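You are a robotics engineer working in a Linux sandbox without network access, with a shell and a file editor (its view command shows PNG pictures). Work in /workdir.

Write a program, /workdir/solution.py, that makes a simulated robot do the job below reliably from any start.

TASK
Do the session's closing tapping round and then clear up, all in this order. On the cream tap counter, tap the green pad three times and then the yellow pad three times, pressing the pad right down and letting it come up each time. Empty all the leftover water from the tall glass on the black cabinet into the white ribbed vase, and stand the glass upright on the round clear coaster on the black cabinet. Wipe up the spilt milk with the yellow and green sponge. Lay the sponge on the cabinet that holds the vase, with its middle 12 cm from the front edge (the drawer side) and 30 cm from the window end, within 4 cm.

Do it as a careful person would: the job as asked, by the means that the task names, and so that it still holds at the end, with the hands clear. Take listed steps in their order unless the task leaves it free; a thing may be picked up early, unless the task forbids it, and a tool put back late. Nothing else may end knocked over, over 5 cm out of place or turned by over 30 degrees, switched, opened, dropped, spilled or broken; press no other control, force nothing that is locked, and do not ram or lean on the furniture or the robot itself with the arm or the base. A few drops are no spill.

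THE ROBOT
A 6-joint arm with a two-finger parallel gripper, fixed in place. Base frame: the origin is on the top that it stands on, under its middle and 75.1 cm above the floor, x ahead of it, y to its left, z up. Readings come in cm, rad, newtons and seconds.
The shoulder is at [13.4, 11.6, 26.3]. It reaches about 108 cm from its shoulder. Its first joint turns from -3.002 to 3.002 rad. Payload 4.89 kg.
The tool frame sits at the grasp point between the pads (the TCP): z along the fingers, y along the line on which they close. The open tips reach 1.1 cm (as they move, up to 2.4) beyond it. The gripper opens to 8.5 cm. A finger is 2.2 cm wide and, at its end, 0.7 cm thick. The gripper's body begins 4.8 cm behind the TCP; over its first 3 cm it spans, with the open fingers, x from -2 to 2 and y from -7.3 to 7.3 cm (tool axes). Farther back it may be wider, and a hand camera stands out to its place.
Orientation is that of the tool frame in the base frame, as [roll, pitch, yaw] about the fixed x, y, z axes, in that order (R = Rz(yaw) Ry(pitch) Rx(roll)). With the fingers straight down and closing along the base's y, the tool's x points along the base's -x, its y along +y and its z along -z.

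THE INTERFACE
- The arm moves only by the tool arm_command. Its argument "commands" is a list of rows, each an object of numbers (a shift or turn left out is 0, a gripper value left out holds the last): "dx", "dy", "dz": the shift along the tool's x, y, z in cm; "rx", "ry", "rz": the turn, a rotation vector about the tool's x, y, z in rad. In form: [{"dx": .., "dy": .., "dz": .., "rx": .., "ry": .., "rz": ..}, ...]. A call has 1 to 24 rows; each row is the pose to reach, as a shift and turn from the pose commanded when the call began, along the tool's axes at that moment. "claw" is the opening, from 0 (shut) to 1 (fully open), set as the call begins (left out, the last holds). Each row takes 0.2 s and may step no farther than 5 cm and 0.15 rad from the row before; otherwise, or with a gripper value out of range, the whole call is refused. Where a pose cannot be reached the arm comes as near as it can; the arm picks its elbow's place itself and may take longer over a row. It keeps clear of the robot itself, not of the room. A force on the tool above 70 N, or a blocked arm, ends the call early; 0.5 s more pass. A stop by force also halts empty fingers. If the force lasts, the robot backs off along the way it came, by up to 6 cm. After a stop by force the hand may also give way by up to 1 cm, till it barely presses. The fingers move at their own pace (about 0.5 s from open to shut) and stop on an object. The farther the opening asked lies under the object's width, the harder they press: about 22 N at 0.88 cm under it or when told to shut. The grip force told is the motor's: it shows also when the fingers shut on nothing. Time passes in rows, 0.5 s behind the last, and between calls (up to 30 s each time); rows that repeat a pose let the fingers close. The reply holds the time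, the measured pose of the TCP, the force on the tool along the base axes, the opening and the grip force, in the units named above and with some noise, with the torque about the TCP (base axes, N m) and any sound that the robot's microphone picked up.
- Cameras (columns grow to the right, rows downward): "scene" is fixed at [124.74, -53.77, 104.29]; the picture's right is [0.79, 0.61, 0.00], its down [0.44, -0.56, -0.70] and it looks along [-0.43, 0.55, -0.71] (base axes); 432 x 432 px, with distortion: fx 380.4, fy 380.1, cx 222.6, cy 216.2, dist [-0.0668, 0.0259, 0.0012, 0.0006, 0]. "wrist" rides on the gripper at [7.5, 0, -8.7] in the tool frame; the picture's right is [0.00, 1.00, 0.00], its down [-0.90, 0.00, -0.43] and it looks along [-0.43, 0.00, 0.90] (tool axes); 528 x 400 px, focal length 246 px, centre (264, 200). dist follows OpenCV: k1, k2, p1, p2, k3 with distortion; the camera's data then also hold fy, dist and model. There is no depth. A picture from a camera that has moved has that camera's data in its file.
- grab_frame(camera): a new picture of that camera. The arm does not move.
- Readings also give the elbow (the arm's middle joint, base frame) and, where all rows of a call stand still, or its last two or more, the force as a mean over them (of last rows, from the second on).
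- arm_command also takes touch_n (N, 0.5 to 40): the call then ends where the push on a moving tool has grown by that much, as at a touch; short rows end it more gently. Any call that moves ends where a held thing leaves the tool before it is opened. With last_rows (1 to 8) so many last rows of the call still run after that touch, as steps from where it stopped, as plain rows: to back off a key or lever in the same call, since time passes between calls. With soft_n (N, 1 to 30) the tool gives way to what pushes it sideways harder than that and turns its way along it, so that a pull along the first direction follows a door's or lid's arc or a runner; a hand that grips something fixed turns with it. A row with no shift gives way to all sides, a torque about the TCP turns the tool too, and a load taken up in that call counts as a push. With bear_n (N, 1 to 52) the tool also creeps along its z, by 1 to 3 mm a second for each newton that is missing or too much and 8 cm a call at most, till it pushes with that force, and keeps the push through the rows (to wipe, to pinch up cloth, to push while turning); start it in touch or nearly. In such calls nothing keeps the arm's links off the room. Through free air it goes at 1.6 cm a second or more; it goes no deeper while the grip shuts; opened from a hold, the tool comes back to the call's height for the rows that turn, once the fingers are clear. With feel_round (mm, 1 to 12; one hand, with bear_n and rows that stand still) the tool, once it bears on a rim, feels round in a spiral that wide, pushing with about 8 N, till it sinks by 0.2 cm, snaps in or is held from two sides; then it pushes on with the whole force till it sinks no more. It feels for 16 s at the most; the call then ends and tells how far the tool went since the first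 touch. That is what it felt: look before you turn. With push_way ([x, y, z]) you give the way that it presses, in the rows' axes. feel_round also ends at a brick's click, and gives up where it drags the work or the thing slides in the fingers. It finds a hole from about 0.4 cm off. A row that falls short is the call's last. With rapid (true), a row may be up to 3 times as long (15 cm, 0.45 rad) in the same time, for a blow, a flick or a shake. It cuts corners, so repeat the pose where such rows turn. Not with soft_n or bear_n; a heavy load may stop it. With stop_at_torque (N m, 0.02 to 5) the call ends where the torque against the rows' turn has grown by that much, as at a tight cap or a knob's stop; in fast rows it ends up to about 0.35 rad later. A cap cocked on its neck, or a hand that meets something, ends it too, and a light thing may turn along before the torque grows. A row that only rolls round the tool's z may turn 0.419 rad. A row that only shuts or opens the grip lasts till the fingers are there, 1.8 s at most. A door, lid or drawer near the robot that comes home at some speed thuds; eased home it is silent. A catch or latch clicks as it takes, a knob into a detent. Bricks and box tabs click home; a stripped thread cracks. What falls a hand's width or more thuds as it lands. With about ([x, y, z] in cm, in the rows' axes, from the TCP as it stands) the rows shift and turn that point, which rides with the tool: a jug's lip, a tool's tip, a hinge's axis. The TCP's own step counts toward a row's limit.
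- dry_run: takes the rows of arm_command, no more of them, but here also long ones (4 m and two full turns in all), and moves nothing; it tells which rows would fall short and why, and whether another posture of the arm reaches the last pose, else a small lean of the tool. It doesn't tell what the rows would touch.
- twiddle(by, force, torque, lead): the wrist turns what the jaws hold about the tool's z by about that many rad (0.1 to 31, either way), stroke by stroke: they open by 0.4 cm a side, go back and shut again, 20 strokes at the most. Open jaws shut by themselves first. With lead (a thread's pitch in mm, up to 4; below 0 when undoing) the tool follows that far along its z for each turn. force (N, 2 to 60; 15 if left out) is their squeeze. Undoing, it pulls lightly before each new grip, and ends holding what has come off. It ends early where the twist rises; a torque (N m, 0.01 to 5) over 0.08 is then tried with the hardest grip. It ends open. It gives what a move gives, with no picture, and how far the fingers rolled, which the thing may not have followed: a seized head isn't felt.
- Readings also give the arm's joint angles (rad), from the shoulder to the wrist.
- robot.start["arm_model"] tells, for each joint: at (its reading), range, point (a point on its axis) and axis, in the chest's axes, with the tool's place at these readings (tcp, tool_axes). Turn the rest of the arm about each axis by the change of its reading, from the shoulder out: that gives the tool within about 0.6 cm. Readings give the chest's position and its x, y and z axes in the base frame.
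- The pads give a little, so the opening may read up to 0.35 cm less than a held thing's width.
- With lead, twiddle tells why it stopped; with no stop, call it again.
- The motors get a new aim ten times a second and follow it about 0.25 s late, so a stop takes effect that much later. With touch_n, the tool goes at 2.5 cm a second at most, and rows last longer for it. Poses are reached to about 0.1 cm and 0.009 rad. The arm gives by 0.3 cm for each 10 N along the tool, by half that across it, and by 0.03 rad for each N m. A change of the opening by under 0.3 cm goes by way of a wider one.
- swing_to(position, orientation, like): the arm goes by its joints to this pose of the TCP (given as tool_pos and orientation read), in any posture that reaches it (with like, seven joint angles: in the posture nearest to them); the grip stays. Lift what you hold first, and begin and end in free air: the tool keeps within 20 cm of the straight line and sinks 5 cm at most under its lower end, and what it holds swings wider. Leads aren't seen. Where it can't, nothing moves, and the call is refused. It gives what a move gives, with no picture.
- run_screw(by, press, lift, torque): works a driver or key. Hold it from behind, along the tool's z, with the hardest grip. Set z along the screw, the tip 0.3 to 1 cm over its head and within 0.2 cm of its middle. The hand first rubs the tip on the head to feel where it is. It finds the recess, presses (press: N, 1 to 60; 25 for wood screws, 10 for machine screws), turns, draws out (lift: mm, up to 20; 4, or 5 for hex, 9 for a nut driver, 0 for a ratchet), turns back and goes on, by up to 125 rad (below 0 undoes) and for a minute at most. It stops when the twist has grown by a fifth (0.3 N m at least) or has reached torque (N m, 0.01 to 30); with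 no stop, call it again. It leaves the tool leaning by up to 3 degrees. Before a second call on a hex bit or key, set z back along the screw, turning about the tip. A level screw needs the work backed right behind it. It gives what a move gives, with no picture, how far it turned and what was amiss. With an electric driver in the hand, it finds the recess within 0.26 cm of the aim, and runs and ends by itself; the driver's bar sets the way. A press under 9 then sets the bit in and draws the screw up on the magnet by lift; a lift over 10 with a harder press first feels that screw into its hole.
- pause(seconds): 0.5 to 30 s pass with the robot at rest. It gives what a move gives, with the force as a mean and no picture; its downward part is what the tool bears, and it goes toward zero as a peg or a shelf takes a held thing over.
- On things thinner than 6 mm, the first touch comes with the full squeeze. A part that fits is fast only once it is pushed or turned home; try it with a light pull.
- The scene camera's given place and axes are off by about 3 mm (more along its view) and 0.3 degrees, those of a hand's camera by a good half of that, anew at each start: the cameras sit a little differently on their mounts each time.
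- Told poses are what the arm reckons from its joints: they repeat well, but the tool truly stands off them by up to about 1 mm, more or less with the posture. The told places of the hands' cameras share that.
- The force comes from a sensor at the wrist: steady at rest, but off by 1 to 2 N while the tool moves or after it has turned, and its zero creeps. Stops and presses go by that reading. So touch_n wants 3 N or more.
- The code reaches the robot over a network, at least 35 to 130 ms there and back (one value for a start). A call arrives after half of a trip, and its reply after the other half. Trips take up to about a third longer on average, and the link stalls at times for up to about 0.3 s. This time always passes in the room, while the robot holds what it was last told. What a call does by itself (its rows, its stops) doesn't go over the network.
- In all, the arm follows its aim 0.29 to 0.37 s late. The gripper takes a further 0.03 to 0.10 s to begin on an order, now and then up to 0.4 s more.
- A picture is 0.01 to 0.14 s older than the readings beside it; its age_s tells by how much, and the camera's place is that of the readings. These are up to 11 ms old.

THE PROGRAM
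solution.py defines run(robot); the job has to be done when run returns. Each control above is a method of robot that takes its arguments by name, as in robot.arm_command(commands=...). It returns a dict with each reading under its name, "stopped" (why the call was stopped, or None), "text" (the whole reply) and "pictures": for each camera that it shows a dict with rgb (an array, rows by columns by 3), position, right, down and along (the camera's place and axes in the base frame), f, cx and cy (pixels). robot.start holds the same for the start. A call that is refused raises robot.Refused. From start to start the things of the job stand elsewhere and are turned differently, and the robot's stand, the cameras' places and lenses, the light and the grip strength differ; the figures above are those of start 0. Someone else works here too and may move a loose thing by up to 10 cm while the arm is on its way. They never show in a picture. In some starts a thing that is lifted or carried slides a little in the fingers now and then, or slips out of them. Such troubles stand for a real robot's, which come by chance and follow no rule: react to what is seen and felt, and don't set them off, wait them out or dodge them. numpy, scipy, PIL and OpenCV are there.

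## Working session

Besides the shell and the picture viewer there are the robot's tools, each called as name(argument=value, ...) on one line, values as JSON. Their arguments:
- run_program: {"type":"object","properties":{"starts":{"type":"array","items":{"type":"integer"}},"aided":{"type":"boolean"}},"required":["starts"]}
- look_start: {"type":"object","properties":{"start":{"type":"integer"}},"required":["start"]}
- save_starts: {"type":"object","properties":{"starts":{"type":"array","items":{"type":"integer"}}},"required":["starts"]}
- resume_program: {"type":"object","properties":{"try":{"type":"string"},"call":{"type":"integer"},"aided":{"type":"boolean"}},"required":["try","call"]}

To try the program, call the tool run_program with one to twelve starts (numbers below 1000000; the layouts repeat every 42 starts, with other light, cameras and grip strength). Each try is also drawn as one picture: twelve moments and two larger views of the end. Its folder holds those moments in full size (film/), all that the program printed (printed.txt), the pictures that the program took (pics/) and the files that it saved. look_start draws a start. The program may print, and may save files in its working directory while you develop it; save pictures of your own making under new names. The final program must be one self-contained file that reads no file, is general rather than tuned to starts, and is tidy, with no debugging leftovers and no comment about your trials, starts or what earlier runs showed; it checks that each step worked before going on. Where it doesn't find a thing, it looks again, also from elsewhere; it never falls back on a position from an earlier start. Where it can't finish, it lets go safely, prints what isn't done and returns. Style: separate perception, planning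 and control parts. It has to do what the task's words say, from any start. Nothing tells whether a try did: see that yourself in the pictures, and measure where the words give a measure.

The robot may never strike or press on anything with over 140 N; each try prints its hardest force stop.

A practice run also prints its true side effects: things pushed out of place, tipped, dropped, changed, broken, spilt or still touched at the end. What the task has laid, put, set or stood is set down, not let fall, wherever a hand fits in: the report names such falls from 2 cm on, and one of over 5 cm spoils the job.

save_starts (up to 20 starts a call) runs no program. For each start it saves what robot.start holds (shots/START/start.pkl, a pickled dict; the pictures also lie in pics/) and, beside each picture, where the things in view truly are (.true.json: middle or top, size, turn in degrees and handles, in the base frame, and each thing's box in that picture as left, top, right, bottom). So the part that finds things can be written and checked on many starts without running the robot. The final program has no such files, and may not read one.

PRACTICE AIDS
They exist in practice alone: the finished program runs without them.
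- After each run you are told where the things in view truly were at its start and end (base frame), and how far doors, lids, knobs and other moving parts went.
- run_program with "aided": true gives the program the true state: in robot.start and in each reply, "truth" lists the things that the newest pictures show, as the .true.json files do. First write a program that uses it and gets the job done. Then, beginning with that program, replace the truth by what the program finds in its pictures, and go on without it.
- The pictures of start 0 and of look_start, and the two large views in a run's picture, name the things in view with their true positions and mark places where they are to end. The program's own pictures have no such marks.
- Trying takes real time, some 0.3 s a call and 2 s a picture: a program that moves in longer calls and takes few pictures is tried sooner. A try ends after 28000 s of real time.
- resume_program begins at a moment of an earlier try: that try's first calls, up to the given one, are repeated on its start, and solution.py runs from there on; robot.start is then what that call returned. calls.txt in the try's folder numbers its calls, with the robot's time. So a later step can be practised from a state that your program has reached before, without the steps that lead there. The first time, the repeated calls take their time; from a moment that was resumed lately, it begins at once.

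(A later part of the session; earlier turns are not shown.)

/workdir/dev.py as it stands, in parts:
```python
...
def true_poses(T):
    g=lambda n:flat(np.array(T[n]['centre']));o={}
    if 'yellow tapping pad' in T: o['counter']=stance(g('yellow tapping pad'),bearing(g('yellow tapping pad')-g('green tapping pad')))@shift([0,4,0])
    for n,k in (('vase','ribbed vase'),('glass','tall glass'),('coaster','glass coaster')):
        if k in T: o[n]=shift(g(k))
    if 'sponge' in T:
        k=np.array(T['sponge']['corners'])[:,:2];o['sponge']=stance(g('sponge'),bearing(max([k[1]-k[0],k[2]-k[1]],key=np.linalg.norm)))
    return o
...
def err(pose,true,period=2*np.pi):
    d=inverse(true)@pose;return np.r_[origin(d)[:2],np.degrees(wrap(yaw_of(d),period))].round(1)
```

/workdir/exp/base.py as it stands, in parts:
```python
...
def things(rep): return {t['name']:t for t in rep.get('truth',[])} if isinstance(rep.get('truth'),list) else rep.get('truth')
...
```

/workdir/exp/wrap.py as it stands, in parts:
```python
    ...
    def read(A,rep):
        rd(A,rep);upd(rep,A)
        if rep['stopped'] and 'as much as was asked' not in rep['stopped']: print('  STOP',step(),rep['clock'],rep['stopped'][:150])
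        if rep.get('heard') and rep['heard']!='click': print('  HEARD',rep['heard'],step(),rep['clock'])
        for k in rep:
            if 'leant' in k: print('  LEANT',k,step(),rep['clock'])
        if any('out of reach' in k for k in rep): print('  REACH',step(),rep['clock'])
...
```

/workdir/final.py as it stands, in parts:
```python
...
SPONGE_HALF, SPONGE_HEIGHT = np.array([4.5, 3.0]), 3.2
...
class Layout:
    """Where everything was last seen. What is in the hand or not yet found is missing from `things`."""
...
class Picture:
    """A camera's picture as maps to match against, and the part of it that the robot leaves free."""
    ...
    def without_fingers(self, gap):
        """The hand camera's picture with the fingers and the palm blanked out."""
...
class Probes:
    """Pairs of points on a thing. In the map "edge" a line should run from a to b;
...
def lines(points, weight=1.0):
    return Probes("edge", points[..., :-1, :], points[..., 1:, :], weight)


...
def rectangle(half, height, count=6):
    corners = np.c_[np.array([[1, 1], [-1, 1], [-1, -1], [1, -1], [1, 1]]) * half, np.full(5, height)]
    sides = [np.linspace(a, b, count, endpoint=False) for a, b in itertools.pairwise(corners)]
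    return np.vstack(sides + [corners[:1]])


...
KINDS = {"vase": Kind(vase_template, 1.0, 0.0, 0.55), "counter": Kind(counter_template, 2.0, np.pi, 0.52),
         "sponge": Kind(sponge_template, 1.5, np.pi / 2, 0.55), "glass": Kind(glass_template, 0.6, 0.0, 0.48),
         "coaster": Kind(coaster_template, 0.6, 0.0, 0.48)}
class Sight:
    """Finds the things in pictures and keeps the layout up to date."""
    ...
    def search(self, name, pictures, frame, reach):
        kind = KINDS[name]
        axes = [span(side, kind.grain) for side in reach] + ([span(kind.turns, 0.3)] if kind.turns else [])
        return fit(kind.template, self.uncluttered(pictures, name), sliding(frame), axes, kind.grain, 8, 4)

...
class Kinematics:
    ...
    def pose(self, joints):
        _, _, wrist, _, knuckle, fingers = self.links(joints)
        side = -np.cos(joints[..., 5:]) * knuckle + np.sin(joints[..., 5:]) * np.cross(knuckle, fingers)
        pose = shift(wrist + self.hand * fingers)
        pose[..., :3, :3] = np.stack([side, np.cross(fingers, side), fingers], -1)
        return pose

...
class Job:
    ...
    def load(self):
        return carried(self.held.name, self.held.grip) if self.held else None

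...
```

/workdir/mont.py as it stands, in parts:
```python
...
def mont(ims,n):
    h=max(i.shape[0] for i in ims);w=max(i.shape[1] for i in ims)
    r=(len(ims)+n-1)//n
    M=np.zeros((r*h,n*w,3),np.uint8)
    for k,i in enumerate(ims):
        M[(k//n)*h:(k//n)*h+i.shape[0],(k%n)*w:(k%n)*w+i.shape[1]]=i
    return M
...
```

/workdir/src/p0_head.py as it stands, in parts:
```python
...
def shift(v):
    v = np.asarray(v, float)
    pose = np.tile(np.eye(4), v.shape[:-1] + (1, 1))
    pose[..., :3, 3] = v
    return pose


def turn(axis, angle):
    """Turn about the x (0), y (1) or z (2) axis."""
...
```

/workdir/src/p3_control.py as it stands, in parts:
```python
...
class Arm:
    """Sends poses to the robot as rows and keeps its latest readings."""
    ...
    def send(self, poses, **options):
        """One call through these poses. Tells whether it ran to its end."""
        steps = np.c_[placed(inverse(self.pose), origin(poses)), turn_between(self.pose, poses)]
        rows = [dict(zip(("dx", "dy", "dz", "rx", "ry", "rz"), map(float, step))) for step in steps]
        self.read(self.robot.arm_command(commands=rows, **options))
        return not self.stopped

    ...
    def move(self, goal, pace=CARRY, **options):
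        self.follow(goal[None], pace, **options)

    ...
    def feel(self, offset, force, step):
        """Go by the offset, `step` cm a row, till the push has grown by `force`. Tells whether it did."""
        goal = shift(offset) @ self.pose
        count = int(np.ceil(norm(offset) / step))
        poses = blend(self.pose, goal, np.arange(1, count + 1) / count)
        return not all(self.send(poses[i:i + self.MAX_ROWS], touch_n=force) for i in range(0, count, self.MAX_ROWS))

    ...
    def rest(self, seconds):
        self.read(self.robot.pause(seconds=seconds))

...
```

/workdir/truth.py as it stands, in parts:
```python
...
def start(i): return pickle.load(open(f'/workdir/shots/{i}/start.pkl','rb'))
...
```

resume_program(try="032_start17", call=132, aided=true)

```text
start 17: the program ran to its end; ended at 264 s after 22 calls; force stops 0; side effects: none; picture: runs/035_start17/film.png
truly, at the start (base frame, cm): green tapping pad middle [49.8, -4.0, 4.3], slid to -0.0 (shut 0.0, open 0.6); yellow tapping pad middle [56.8, -4.0, 4.3], slid to -0.0 (shut 0.0, open 0.6); tall glass middle [79.5, 10.4, 7.9], turned -47.0 degrees; ribbed vase middle [108.3, 17.9, 13.6], turned 0.0 degrees; glass coaster middle [74.1, 26.6, 0.5], turned 62.0 degrees; sponge middle [104.3, -1.1, 1.6]; right cabinet top top [87.9, 13.0, 0.0], turned 0.0 degrees
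truly, at the end (base frame, cm): green tapping pad middle [49.8, -4.0, 4.3], slid to -0.0 (shut 0.0, open 0.6); yellow tapping pad middle [56.8, -4.0, 4.3], slid to -0.0 (shut 0.0, open 0.6); tall glass middle [74.1, 27.0, 8.4], turned -33.0 degrees; ribbed vase middle [108.3, 17.9, 13.6], turned 0.0 degrees; sponge middle [103.6, 1.8, 1.6]; right cabinet upper drawer middle [87.9, 7.0, -22.7], slid to 0.0 (shut 0.0, open 40.0); red tapping pad middle [63.8, -4.0, 4.3], slid to -0.0 (shut 0.0, open 0.6); zero button middle [62.1, 2.8, 4.2], slid to -0.0 (shut 0.0, open 0.6)
truly, parts that move: green tapping pad slides from 0 (shut) to 6 (open) mm: -0 at the start, -0 to 6 on the way, -0 at the end; yellow tapping pad slides from 0 (shut) to 6 (open) mm: -0 at the start, -0 to 5.3 on the way, -0 at the end; zero button slides from 0 (shut) to 6 (open) mm: -0 at the start, -0 to -0 on the way, -0 at the end; red tapping pad slides from 0 (shut) to 6 (open) mm: -0 at the start, -0 to -0 on the way, -0 at the end; right cabinet upper drawer slides from 0 (shut) to 400 (open) mm: 0 at the start, 0 to 0 on the way, 0 at the end
1 start [103.7  -0.7   4.5] [-0.6  0.4  2. ] 3.76 6.8 [([104.4, -0.7, 2.1], None)]
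2 open [103.8  -0.7   4.4] [ 0.1  0.3 -0.5] 8.51 0.0 [([103.9, 0.4, 1.8], None)]
3 up [103.8  -0.7  11.4] [ 0.   0.1 -1. ] 8.51 0.1 [([103.9, 0.9, 8.0], None)]
4 rest [103.8  -0.7  11.4] [ 0.3  0.2 -0.9] 8.51 0.1 [([104.0, 0.9, 8.0], None)]
5 down [103.8  -0.7   4.4] [-0.1  0.1  0.2] 8.51 0.0 [([104.2, 0.6, 1.8], None)]
6 side 1 [104.1  -2.7   4.4] [-0.2  0.3 -0.9] 8.51 0.1 [([104.6, -1.4, 1.8], None)]
7 up [103.7  -0.6  11.4] [ 0.1  0.5 -0.7] 8.51 0.1 [([103.8, 0.9, 7.9], None)]
8 side -1 [103.4   1.3   4.4] [-0.3 -0.4 -0.4] 8.51 0.1 [([103.5, 2.3, 1.8], None)]
9 up [103.7  -0.7  11.4] [-0.1  0.3 -0.5] 8.51 0.0 [([103.6, 1.8, 1.6], None)]
```

```bash
cd /workdir && ls runs/035_start17/pics | head -30; python3 - <<'EOF'
import cv2,glob,sys
sys.path.insert(0,'.');import mont
fs=sorted(glob.glob('runs/035_start17/pics/*wrist.png'))[-9:]
cv2.imwrite('tmp/a.png',mont.mont([cv2.imread(f) for f in fs],3))
EOF
```

```text
163_wrist.json
163_wrist.png
165_wrist.json
165_wrist.png
167_wrist.json
167_wrist.png
169_wrist.json
169_wrist.png
172_wrist.json
172_wrist.png
174_wrist.json
174_wrist.png
177_wrist.json
177_wrist.png
180_wrist.json
180_wrist.png
184_wrist.json
184_wrist.png
```

View /workdir/tmp/a.png

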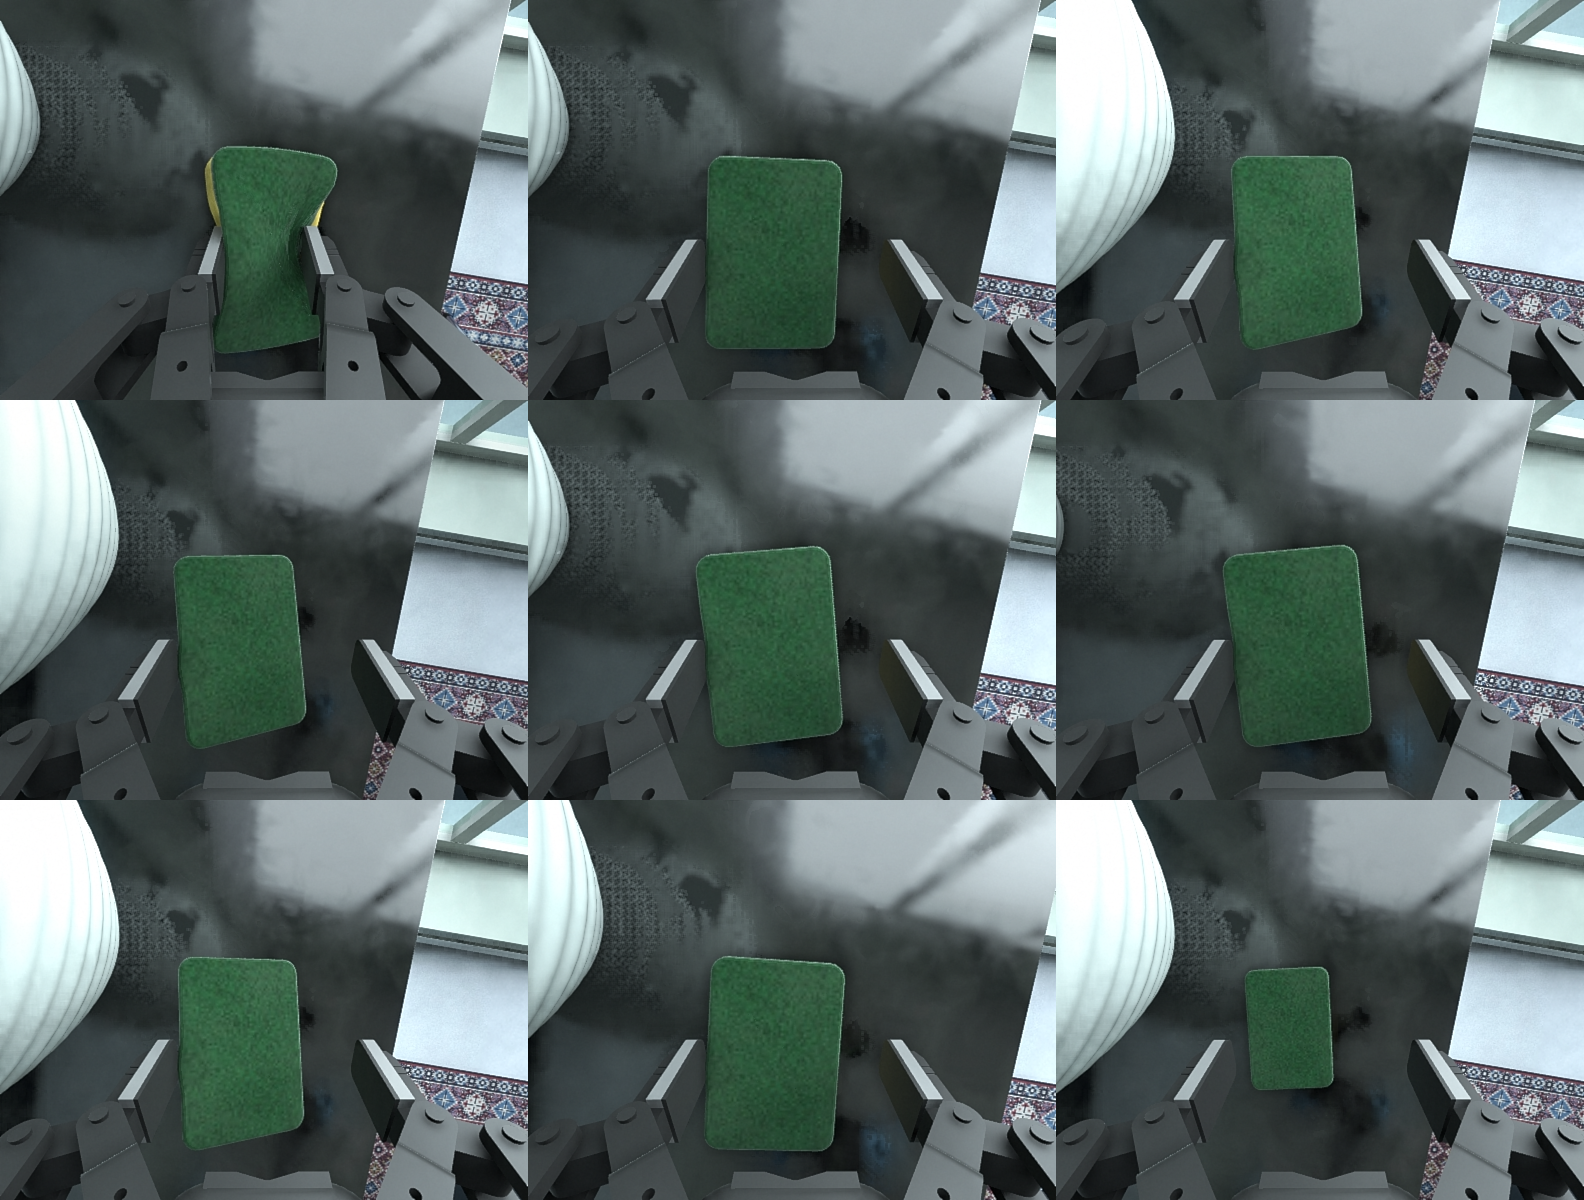

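```bash
cd /workdir && cat > exp/t_sponge.py <<'EOF'
from dev import *
import dev,glob,pickle,sys
from multiprocessing import Pool
D=[]
for f in sorted(glob.glob('runs/0[13][2-9]*/log.pkl')):
    for i,l in enumerate(pickle.load(open(f,'rb'))):
        if l['name']=='wrist' and ('take_sponge/approach' in l['tag'] or l['tag']=='lay_sponge/seek') and 'sponge' in l.get('layout',{}).get('things',{}) and abs(l['truth']['sponge']['centre'][2]-1.6)<0.15: D.append((f[5:16],i,l))
def make(half,top,offs,w,ew):
    def t(eye):
        return [Probes("green",rectangle(half-o,top,4)[1:],rectangle(half+o,top,4)[1:],k,0.35) for o,k in zip(offs,w)]+[lines(rectangle(half,top,4),ew)]
    return t
V={'old':sponge_template,'two':make(SPONGE_HALF,3.2,(0.6,0.2),(0.5,0.25),0.25),'two3.1':make(SPONGE_HALF,3.1,(0.6,0.2),(0.5,0.25),0.25),'two-.1':make(SPONGE_HALF-0.1,3.2,(0.6,0.2),(0.5,0.25),0.25),'two+.1':make(SPONGE_HALF+0.1,3.2,(0.6,0.2),(0.5,0.25),0.25),'two.3':make(SPONGE_HALF,3.2,(0.7,0.3),(0.45,0.4),0.15)}
def one(k):
    KINDS['sponge'].template=V[k];E=[];S=[]
    for f,i,l in D:
        lay=Layout(**copy.deepcopy(l['layout']));p=Picture(l['cam']).without_fingers(l['gap'])
        r=Sight(lay).search('sponge',[p],lay.things['sponge'],[13,13]);E.append(err(r.pose,true_poses(l['truth'])['sponge'],np.pi));S.append(r.support)
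    E=np.abs(E);return '%-8s mean %s p90 %s max %s support min %.2f med %.2f n %d'%(k,E.mean(0).round(2),np.percentile(E,90,0).round(2),E.max(0),min(S),np.median(S),len(S))
if __name__=='__main__':
    with Pool(4) as P: print('\n'.join(P.map(one,V)))
    l=D[0][2];print(l['truth']['sponge'])
EOF
./py exp/t_sponge.py
```

```text
old      mean [0.2  0.19 1.15] p90 [0.45 0.4  2.25] max [1.1 0.6 4.3] support min 0.52 med 0.78 n 56
two      mean [0.19 0.16 0.76] p90 [0.35 0.3  1.6 ] max [1.  0.5 2.4] support min 0.46 med 0.70 n 56
two3.1   mean [0.17 0.17 0.75] p90 [0.35 0.35 1.65] max [0.9 0.5 2.6] support min 0.45 med 0.69 n 56
two-.1   mean [0.23 0.2  0.95] p90 [0.45 0.35 2.2 ] max [1.1 0.5 4.1] support min 0.44 med 0.64 n 56
two+.1   mean [0.18 0.14 0.55] p90 [0.35 0.3  1.25] max [0.9 0.4 2.2] support min 0.50 med 0.75 n 56
two.3    mean [0.19 0.14 0.88] p90 [0.35 0.3  1.9 ] max [1.  0.4 4. ] support min 0.51 med 0.77 n 56
{'name': 'sponge', 'centre': [103.8, 0.7, 1.6], 'corners': [[106.8, 5.2, 0.3], [98.5, 1.8, 0.3], [100.8, -3.8, 0.3], [109.1, -0.4, 1.7]], 'top_z': 3.2}
```

```bash
cd /workdir && python3 - <<'EOF'
import re
s=open('exp/t_sponge.py').read()
s=re.sub(r"V=\{.*\}\n","V={'%s %s'%(h,t):make(np.array(h),t,(0.6,0.2),(0.5,0.25),0.25) for h in ((4.6,3.1),(4.7,3.1),(4.7,3.2),(4.8,3.2)) for t in (3.0,3.2,3.4)}\n",s)
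s=s.replace("E=np.abs(E);","E=np.abs(E);w=D[E[:,:2].max(1).argmax()][:2];").replace("n %d'%(k,","n %d %s'%(k,").replace("len(S))","len(S),w)")
open('exp/t_sponge.py','w').write(s)
EOF
./py exp/t_sponge.py
```

```text
(4.6, 3.1) 3.0 mean [0.16 0.15 0.77] p90 [0.3  0.3  1.45] max [0.7 0.6 2.8] support min 0.47 med 0.73 n 56 ('019_start71', 40)
(4.6, 3.1) 3.2 mean [0.18 0.14 0.55] p90 [0.35 0.3  1.25] max [0.9 0.4 2.2] support min 0.50 med 0.75 n 56 ('019_start71', 40)
(4.6, 3.1) 3.4 mean [0.24 0.15 0.68] p90 [0.5 0.3 1.4] max [1.1 0.4 2.5] support min 0.51 med 0.75 n 56 ('019_start71', 40)
(4.7, 3.1) 3.0 mean [0.14 0.16 0.79] p90 [0.3  0.3  1.45] max [0.6 0.6 2.2] support min 0.47 med 0.74 n 56 ('014_start13', 46)
(4.7, 3.1) 3.2 mean [0.17 0.13 0.8 ] p90 [0.3 0.3 1.9] max [0.8 0.4 2.5] support min 0.50 med 0.75 n 56 ('014_start13', 40)
(4.7, 3.1) 3.4 mean [0.24 0.14 0.62] p90 [0.5  0.3  1.35] max [1.1 0.4 2.2] support min 0.50 med 0.74 n 56 ('019_start71', 40)
(4.7, 3.2) 3.0 mean [0.14 0.15 0.68] p90 [0.3 0.3 1.4] max [0.6 0.6 2.2] support min 0.50 med 0.75 n 56 ('014_start13', 46)
(4.7, 3.2) 3.2 mean [0.17 0.13 0.67] p90 [0.4 0.3 1.4] max [0.8 0.5 2.2] support min 0.50 med 0.75 n 56 ('014_start13', 40)
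(4.7, 3.2) 3.4 mean [0.24 0.16 0.75] p90 [0.5 0.3 1.4] max [1.  0.4 3.3] support min 0.46 med 0.74 n 56 ('019_start71', 40)
(4.8, 3.2) 3.0 mean [0.14 0.15 0.63] p90 [0.3  0.3  1.25] max [0.5 0.6 2.2] support min 0.50 med 0.74 n 56 ('014_start13', 46)
(4.8, 3.2) 3.2 mean [0.19 0.14 0.63] p90 [0.5 0.3 1.3] max [0.7 0.5 2.2] support min 0.49 med 0.73 n 56 ('014_start13', 40)
(4.8, 3.2) 3.4 mean [0.24 0.15 0.8 ] p90 [0.6  0.3  1.45] max [1.  0.5 3.3] support min 0.45 med 0.71 n 56 ('019_start71', 40)
{'name': 'sponge', 'centre': [103.8, 0.7, 1.6], 'corners': [[106.8, 5.2, 0.3], [98.5, 1.8, 0.3], [100.8, -3.8, 0.3], [109.1, -0.4, 1.7]], 'top_z': 3.2}
```

```bash
cd /workdir && cat src/p0_head.py src/p3_control.py > solution.py && cat >> solution.py <<'EOF'
def run(robot):
    A=Arm(robot);near=A.pose
    rd=A.read
    def read(r):
        rd(r);print('   ',r['clock'],r['tool_pos'],r['force'],r['stopped'] and r['stopped'][:110],r.get('heard'),[(t['name'][:5],t['centre'][2],t.get('slid')) for t in r.get('truth',[]) if 'yellow tapping' in t['name']])
    A.read=read
    print([t for t in robot.start['truth'] if 'yellow tapping' in t['name']])
    for f in (10,14,18,24):
        print(f);A.feel(-2.6*Z,f,0.15);A.rest(0.5);A.move(near)
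EOF
```

```text
(no output)
```

resume_program(try="032_start29", call=39, aided=true)

```text
start 29: the program ran to its end; ended at 80 s after 12 calls; force stops 0; side effects: sponge was laid on the spill, not wiped over it; picture: runs/036_start29/film.png
truly, at the start (base frame, cm): green tapping pad middle [48.2, -4.0, 4.3], slid to -0.0 (shut 0.0, open 0.6); yellow tapping pad middle [55.2, -4.0, 4.3], slid to -0.0 (shut 0.0, open 0.6); tall glass middle [68.8, 31.4, 7.9], turned -166.0 degrees; ribbed vase middle [108.3, 16.6, 13.6], turned -90.0 degrees; glass coaster middle [52.2, 28.5, 0.5], turned 92.0 degrees; sponge middle [106.5, 0.0, 1.6]; right cabinet top top [77.9, 13.0, 0.0], turned 0.0 degrees
truly, at the end (base frame, cm): green tapping pad middle [48.2, -4.0, 4.3], slid to -0.0 (shut 0.0, open 0.6); yellow tapping pad middle [55.2, -4.0, 4.3], slid to -0.0 (shut 0.0, open 0.6); tall glass middle [68.8, 31.4, 7.9], turned -166.0 degrees; ribbed vase middle [108.3, 16.6, 13.6], turned -90.0 degrees; glass coaster middle [52.2, 28.5, 0.5], turned 92.0 degrees; sponge middle [106.5, 0.0, 1.6]; right cabinet top top [77.9, 13.0, 0.0], turned 0.0 degrees; tap counter middle [55.2, 0.0, 1.8], turned 0.0 degrees; red tapping pad middle [62.2, -4.0, 4.3], slid to -0.0 (shut 0.0, open 0.6); zero button middle [60.5, 2.8, 4.2], slid to -0.0 (shut 0.0, open 0.6); counter pointer middle [50.6, 3.0, 3.9], turned to 84.9 degrees (shut 0.0, open 243.0); right cabinet upper drawer middle [77.9, 7.0, -22.7], slid to 0.0 (shut 0.0, open 40.0)
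truly, parts that move: green tapping pad slides from 0 (shut) to 6 (open) mm: -0 at the start, -0 to 6 on the way, -0 at the end; yellow tapping pad slides from 0 (shut) to 6 (open) mm: -0 at the start, -0 to 5.7 on the way, -0 at the end; zero button slides from 0 (shut) to 6 (open) mm: -0 at the start, -0 to -0 on the way, -0 at the end; red tapping pad slides from 0 (shut) to 6 (open) mm: -0 at the start, -0 to -0 on the way, -0 at the end; right cabinet upper drawer slides from 0 (shut) to 400 (open) mm: 0 at the start, 0 to 0 on the way, 0 at the end; counter pointer turns from 0 (shut) to 243 (open) degrees: 84.9 at the start, 84.9 to 84.9 on the way, 84.9 at the end
[{'name': 'yellow tapping pad', 'centre': [55.2, -4.0, 4.3], 'handles': [[55.2, -4.0, 4.9]], 'moves': 'slides', 'axis': [0.0, 0.0, -1.0], 'now': -0.0, 'shut_open': [0.0, 0.6]}]
10
    60.7 [55.49, -4.07, 6.72] [0.4, 0.5, 3.3] stopped in row 12: the force on the tool changed by as much as was asked; the commanded pose now lies on the r click [('yello', 3.7, None)]
    61.7 [55.49, -4.07, 6.73] [-0.1, 0.1, 2.5] None None [('yello', 3.7, None)]
    63.1 [55.48, -4.06, 7.71] [0.0, -0.2, -0.2] None None [('yello', 4.3, None)]
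14
    66.2 [55.5, -4.05, 6.72] [-1.1, -0.1, 3.6] stopped in row 13: the force on the tool changed by as much as was asked; the commanded pose now lies on the r click [('yello', 3.7, None)]
    67.3 [55.5, -4.05, 6.73] [-0.9, 0.1, 3.4] None None [('yello', 3.7, None)]
    68.6 [55.42, -4.04, 7.71] [0.4, 0.2, 0.1] None None [('yello', 4.3, None)]
18
    72.0 [55.47, -4.07, 6.74] [-0.5, -0.3, 3.7] stopped in row 14: the force on the tool changed by as much as was asked; the commanded pose now lies on the r click [('yello', 3.7, None)]
    73.0 [55.47, -4.07, 6.75] [-0.8, 0.0, 3.3] None None [('yello', 3.7, None)]
    74.3 [55.46, -3.96, 7.72] [-0.6, 0.2, 0.1] None None [('yello', 4.3, None)]
24
    78.0 [55.5, -4.01, 6.7] [-0.4, -0.2, 3.5] stopped in row 15: the force on the tool changed by as much as was asked; the commanded pose now lies on the r click [('yello', 3.7, None)]
    79.0 [55.5, -4.01, 6.7] [-0.6, -0.4, 3.3] None None [('yello', 3.7, None)]
    80.4 [55.44, -3.99, 7.73] [0.1, 0.0, -0.2] None None [('yello', 4.3, None)]
```

```bash
cd /workdir && cat src/p0_head.py src/p3_control.py > solution.py && cat >> solution.py <<'EOF'
def run(robot):
    A=Arm(robot);near=A.pose
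    rd=A.read;L={}
    def read(r):
        rd(r);L['s']=(r['tool_pos'],r['force'],r['wrist_torque'],[(t['name'][:5],t['now']) for t in r.get('truth',[]) if 'tapping pad' in t['name']])
    A.read=read
    for x,y,yaw in ((0,0,0),(-0.3,0,0),(-1,0,0),(0.6,0,0),(-0.3,-0.8,0),(-0.3,0.8,0),(-0.3,0,1.2),(-7.3,0,0),(6.7,0,0)):
        p=shift([x,y,0])@near@turn(2,yaw);A.move(shift(Z)@A.pose);A.move(shift(Z)@p);A.move(p)
        A.feel(-2.6*Z,10,0.15);print(x,y,yaw,L['s'])
        A.send(A.pose[None].repeat(8,0),bear_n=25);print('      25N',L['s'])
        A.move(p)
EOF
```

```text
(no output)
```

resume_program(try="032_start29", call=39, aided=true)

```text
start 29: the program ran to its end; ended at 162 s after 54 calls; force stops 0; side effects: pad firm was pressed out of turn; pad firm is still touched; sponge was laid on the spill, not wiped over it; picture: runs/037_start29/film.png
truly, at the start (base frame, cm): green tapping pad middle [48.2, -4.0, 4.3], slid to -0.0 (shut 0.0, open 0.6); yellow tapping pad middle [55.2, -4.0, 4.3], slid to -0.0 (shut 0.0, open 0.6); tall glass middle [68.8, 31.4, 7.9], turned -166.0 degrees; ribbed vase middle [108.3, 16.6, 13.6], turned -90.0 degrees; glass coaster middle [52.2, 28.5, 0.5], turned 92.0 degrees; sponge middle [106.5, 0.0, 1.6]; right cabinet top top [77.9, 13.0, 0.0], turned 0.0 degrees
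truly, at the end (base frame, cm): green tapping pad middle [48.2, -4.0, 4.3], slid to -0.0 (shut 0.0, open 0.6); yellow tapping pad middle [55.2, -4.0, 4.3], slid to -0.0 (shut 0.0, open 0.6); tall glass middle [68.8, 31.4, 7.9], turned -166.0 degrees; ribbed vase middle [108.3, 16.6, 13.6], turned -90.0 degrees; glass coaster middle [52.2, 28.5, 0.5], turned 92.0 degrees; sponge middle [106.5, 0.0, 1.6]; right cabinet top top [77.9, 13.0, 0.0], turned 0.0 degrees; red tapping pad middle [62.2, -4.0, 3.9], slid to 0.31 (shut 0.0, open 0.6); zero button middle [60.5, 2.8, 4.2], slid to -0.0 (shut 0.0, open 0.6); tap counter middle [55.2, 0.0, 1.8], turned 0.0 degrees; counter pointer middle [50.8, 3.0, 3.9], turned to 144.9 degrees (shut 0.0, open 243.0); right cabinet upper drawer middle [77.9, 7.0, -22.7], slid to 0.0 (shut 0.0, open 40.0)
truly, parts that move: green tapping pad slides from 0 (shut) to 6 (open) mm: -0 at the start, -0 to 6 on the way, -0 at the end; yellow tapping pad slides from 0 (shut) to 6 (open) mm: -0 at the start, -0 to 6 on the way, -0 at the end; red tapping pad slides from 0 (shut) to 6 (open) mm: -0 at the start, -0 to 6 on the way, 3.1 at the end; zero button slides from 0 (shut) to 6 (open) mm: -0 at the start, -0 to -0 on the way, -0 at the end; counter pointer turns from 0 (shut) to 243 (open) degrees: 36.9 at the start, 36.9 to 144.9 on the way, 144.9 at the end; right cabinet upper drawer slides from 0 (shut) to 400 (open) mm: 0 at the start, 0 to 0 on the way, 0 at the end
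0 0 0 ([55.51, -4.04, 6.72], [-0.2, 0.5, 2.9], [-0.05, 0.02, 0.0], [('green', -0.0), ('yello', 0.55), ('red t', -0.0)])
      25N ([55.49, -4.05, 6.63], [-6.6, 2.2, 25.0], [0.03, 0.14, -0.01], [('green', -0.0), ('yello', 0.6), ('red t', -0.0)])
-0.3 0 0 ([55.2, -4.03, 6.73], [-0.4, 0.8, 2.7], [-0.08, 0.02, 0.01], [('green', -0.0), ('yello', 0.55), ('red t', -0.0)])
      25N ([55.21, -4.01, 6.62], [-7.1, 2.7, 25.0], [-0.03, 0.09, 0.0], [('green', -0.0), ('yello', 0.6), ('red t', -0.0)])
-1 0 0 ([54.49, -4.07, 6.74], [-0.3, -0.5, 2.7], [0.12, 0.08, -0.01], [('green', -0.0), ('yello', 0.53), ('red t', -0.0)])
      25N ([54.49, -4.09, 6.62], [-6.8, 1.6, 24.5], [0.15, 0.13, -0.01], [('green', -0.0), ('yello', 0.6), ('red t', -0.0)])
0.6 0 0 ([56.11, -4.06, 6.75], [0.4, -0.7, 2.9], [0.11, 0.08, -0.02], [('green', -0.0), ('yello', 0.53), ('red t', -0.0)])
      25N ([56.1, -4.06, 6.64], [-5.4, 4.5, 27.4], [0.17, 0.21, -0.01], [('green', -0.0), ('yello', 0.6), ('red t', -0.0)])
-0.3 -0.8 0 ([55.09, -4.85, 6.74], [-0.4, -0.4, 2.7], [0.04, 0.01, 0.02], [('green', -0.0), ('yello', 0.55), ('red t', -0.0)])
      25N ([55.11, -4.87, 6.62], [-6.3, 1.7, 25.5], [0.09, 0.2, 0.02], [('green', -0.0), ('yello', 0.6), ('red t', -0.0)])
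-0.3 0.8 0 ([55.23, -3.24, 6.74], [0.3, -0.2, 2.0], [0.01, 0.0, 0.0], [('green', -0.0), ('yello', 0.55), ('red t', -0.0)])
      25N ([55.21, -3.25, 6.64], [-6.7, 2.2, 24.9], [-0.01, 0.04, 0.0], [('green', -0.0), ('yello', 0.6), ('red t', -0.0)])
-0.3 0 1.2 ([55.19, -4.04, 6.72], [-0.9, 0.3, 3.0], [-0.02, -0.06, -0.03], [('green', -0.0), ('yello', 0.54), ('red t', -0.0)])
      25N ([55.17, -4.07, 6.62], [-6.8, 2.4, 25.7], [-0.01, 0.14, 0.0], [('green', -0.0), ('yello', 0.6), ('red t', -0.0)])
-7.3 0 0 ([48.13, -3.97, 6.7], [0.4, 0.2, 2.2], [-0.02, 0.07, -0.01], [('green', 0.59), ('yello', -0.0), ('red t', -0.0)])
      25N ([48.13, -3.97, 6.62], [-6.0, 3.0, 26.6], [0.0, 0.17, -0.01], [('green', 0.6), ('yello', -0.0), ('red t', -0.0)])
6.7 0 0 ([62.22, -4.07, 6.81], [-0.9, 0.2, 4.4], [0.0, 0.0, -0.01], [('green', -0.0), ('yello', -0.0), ('red t', 0.46)])
      25N ([62.21, -4.07, 6.65], [-8.0, 2.0, 25.3], [0.04, 0.14, -0.02], [('green', -0.0), ('yello', -0.0), ('red t', 0.6)])
```

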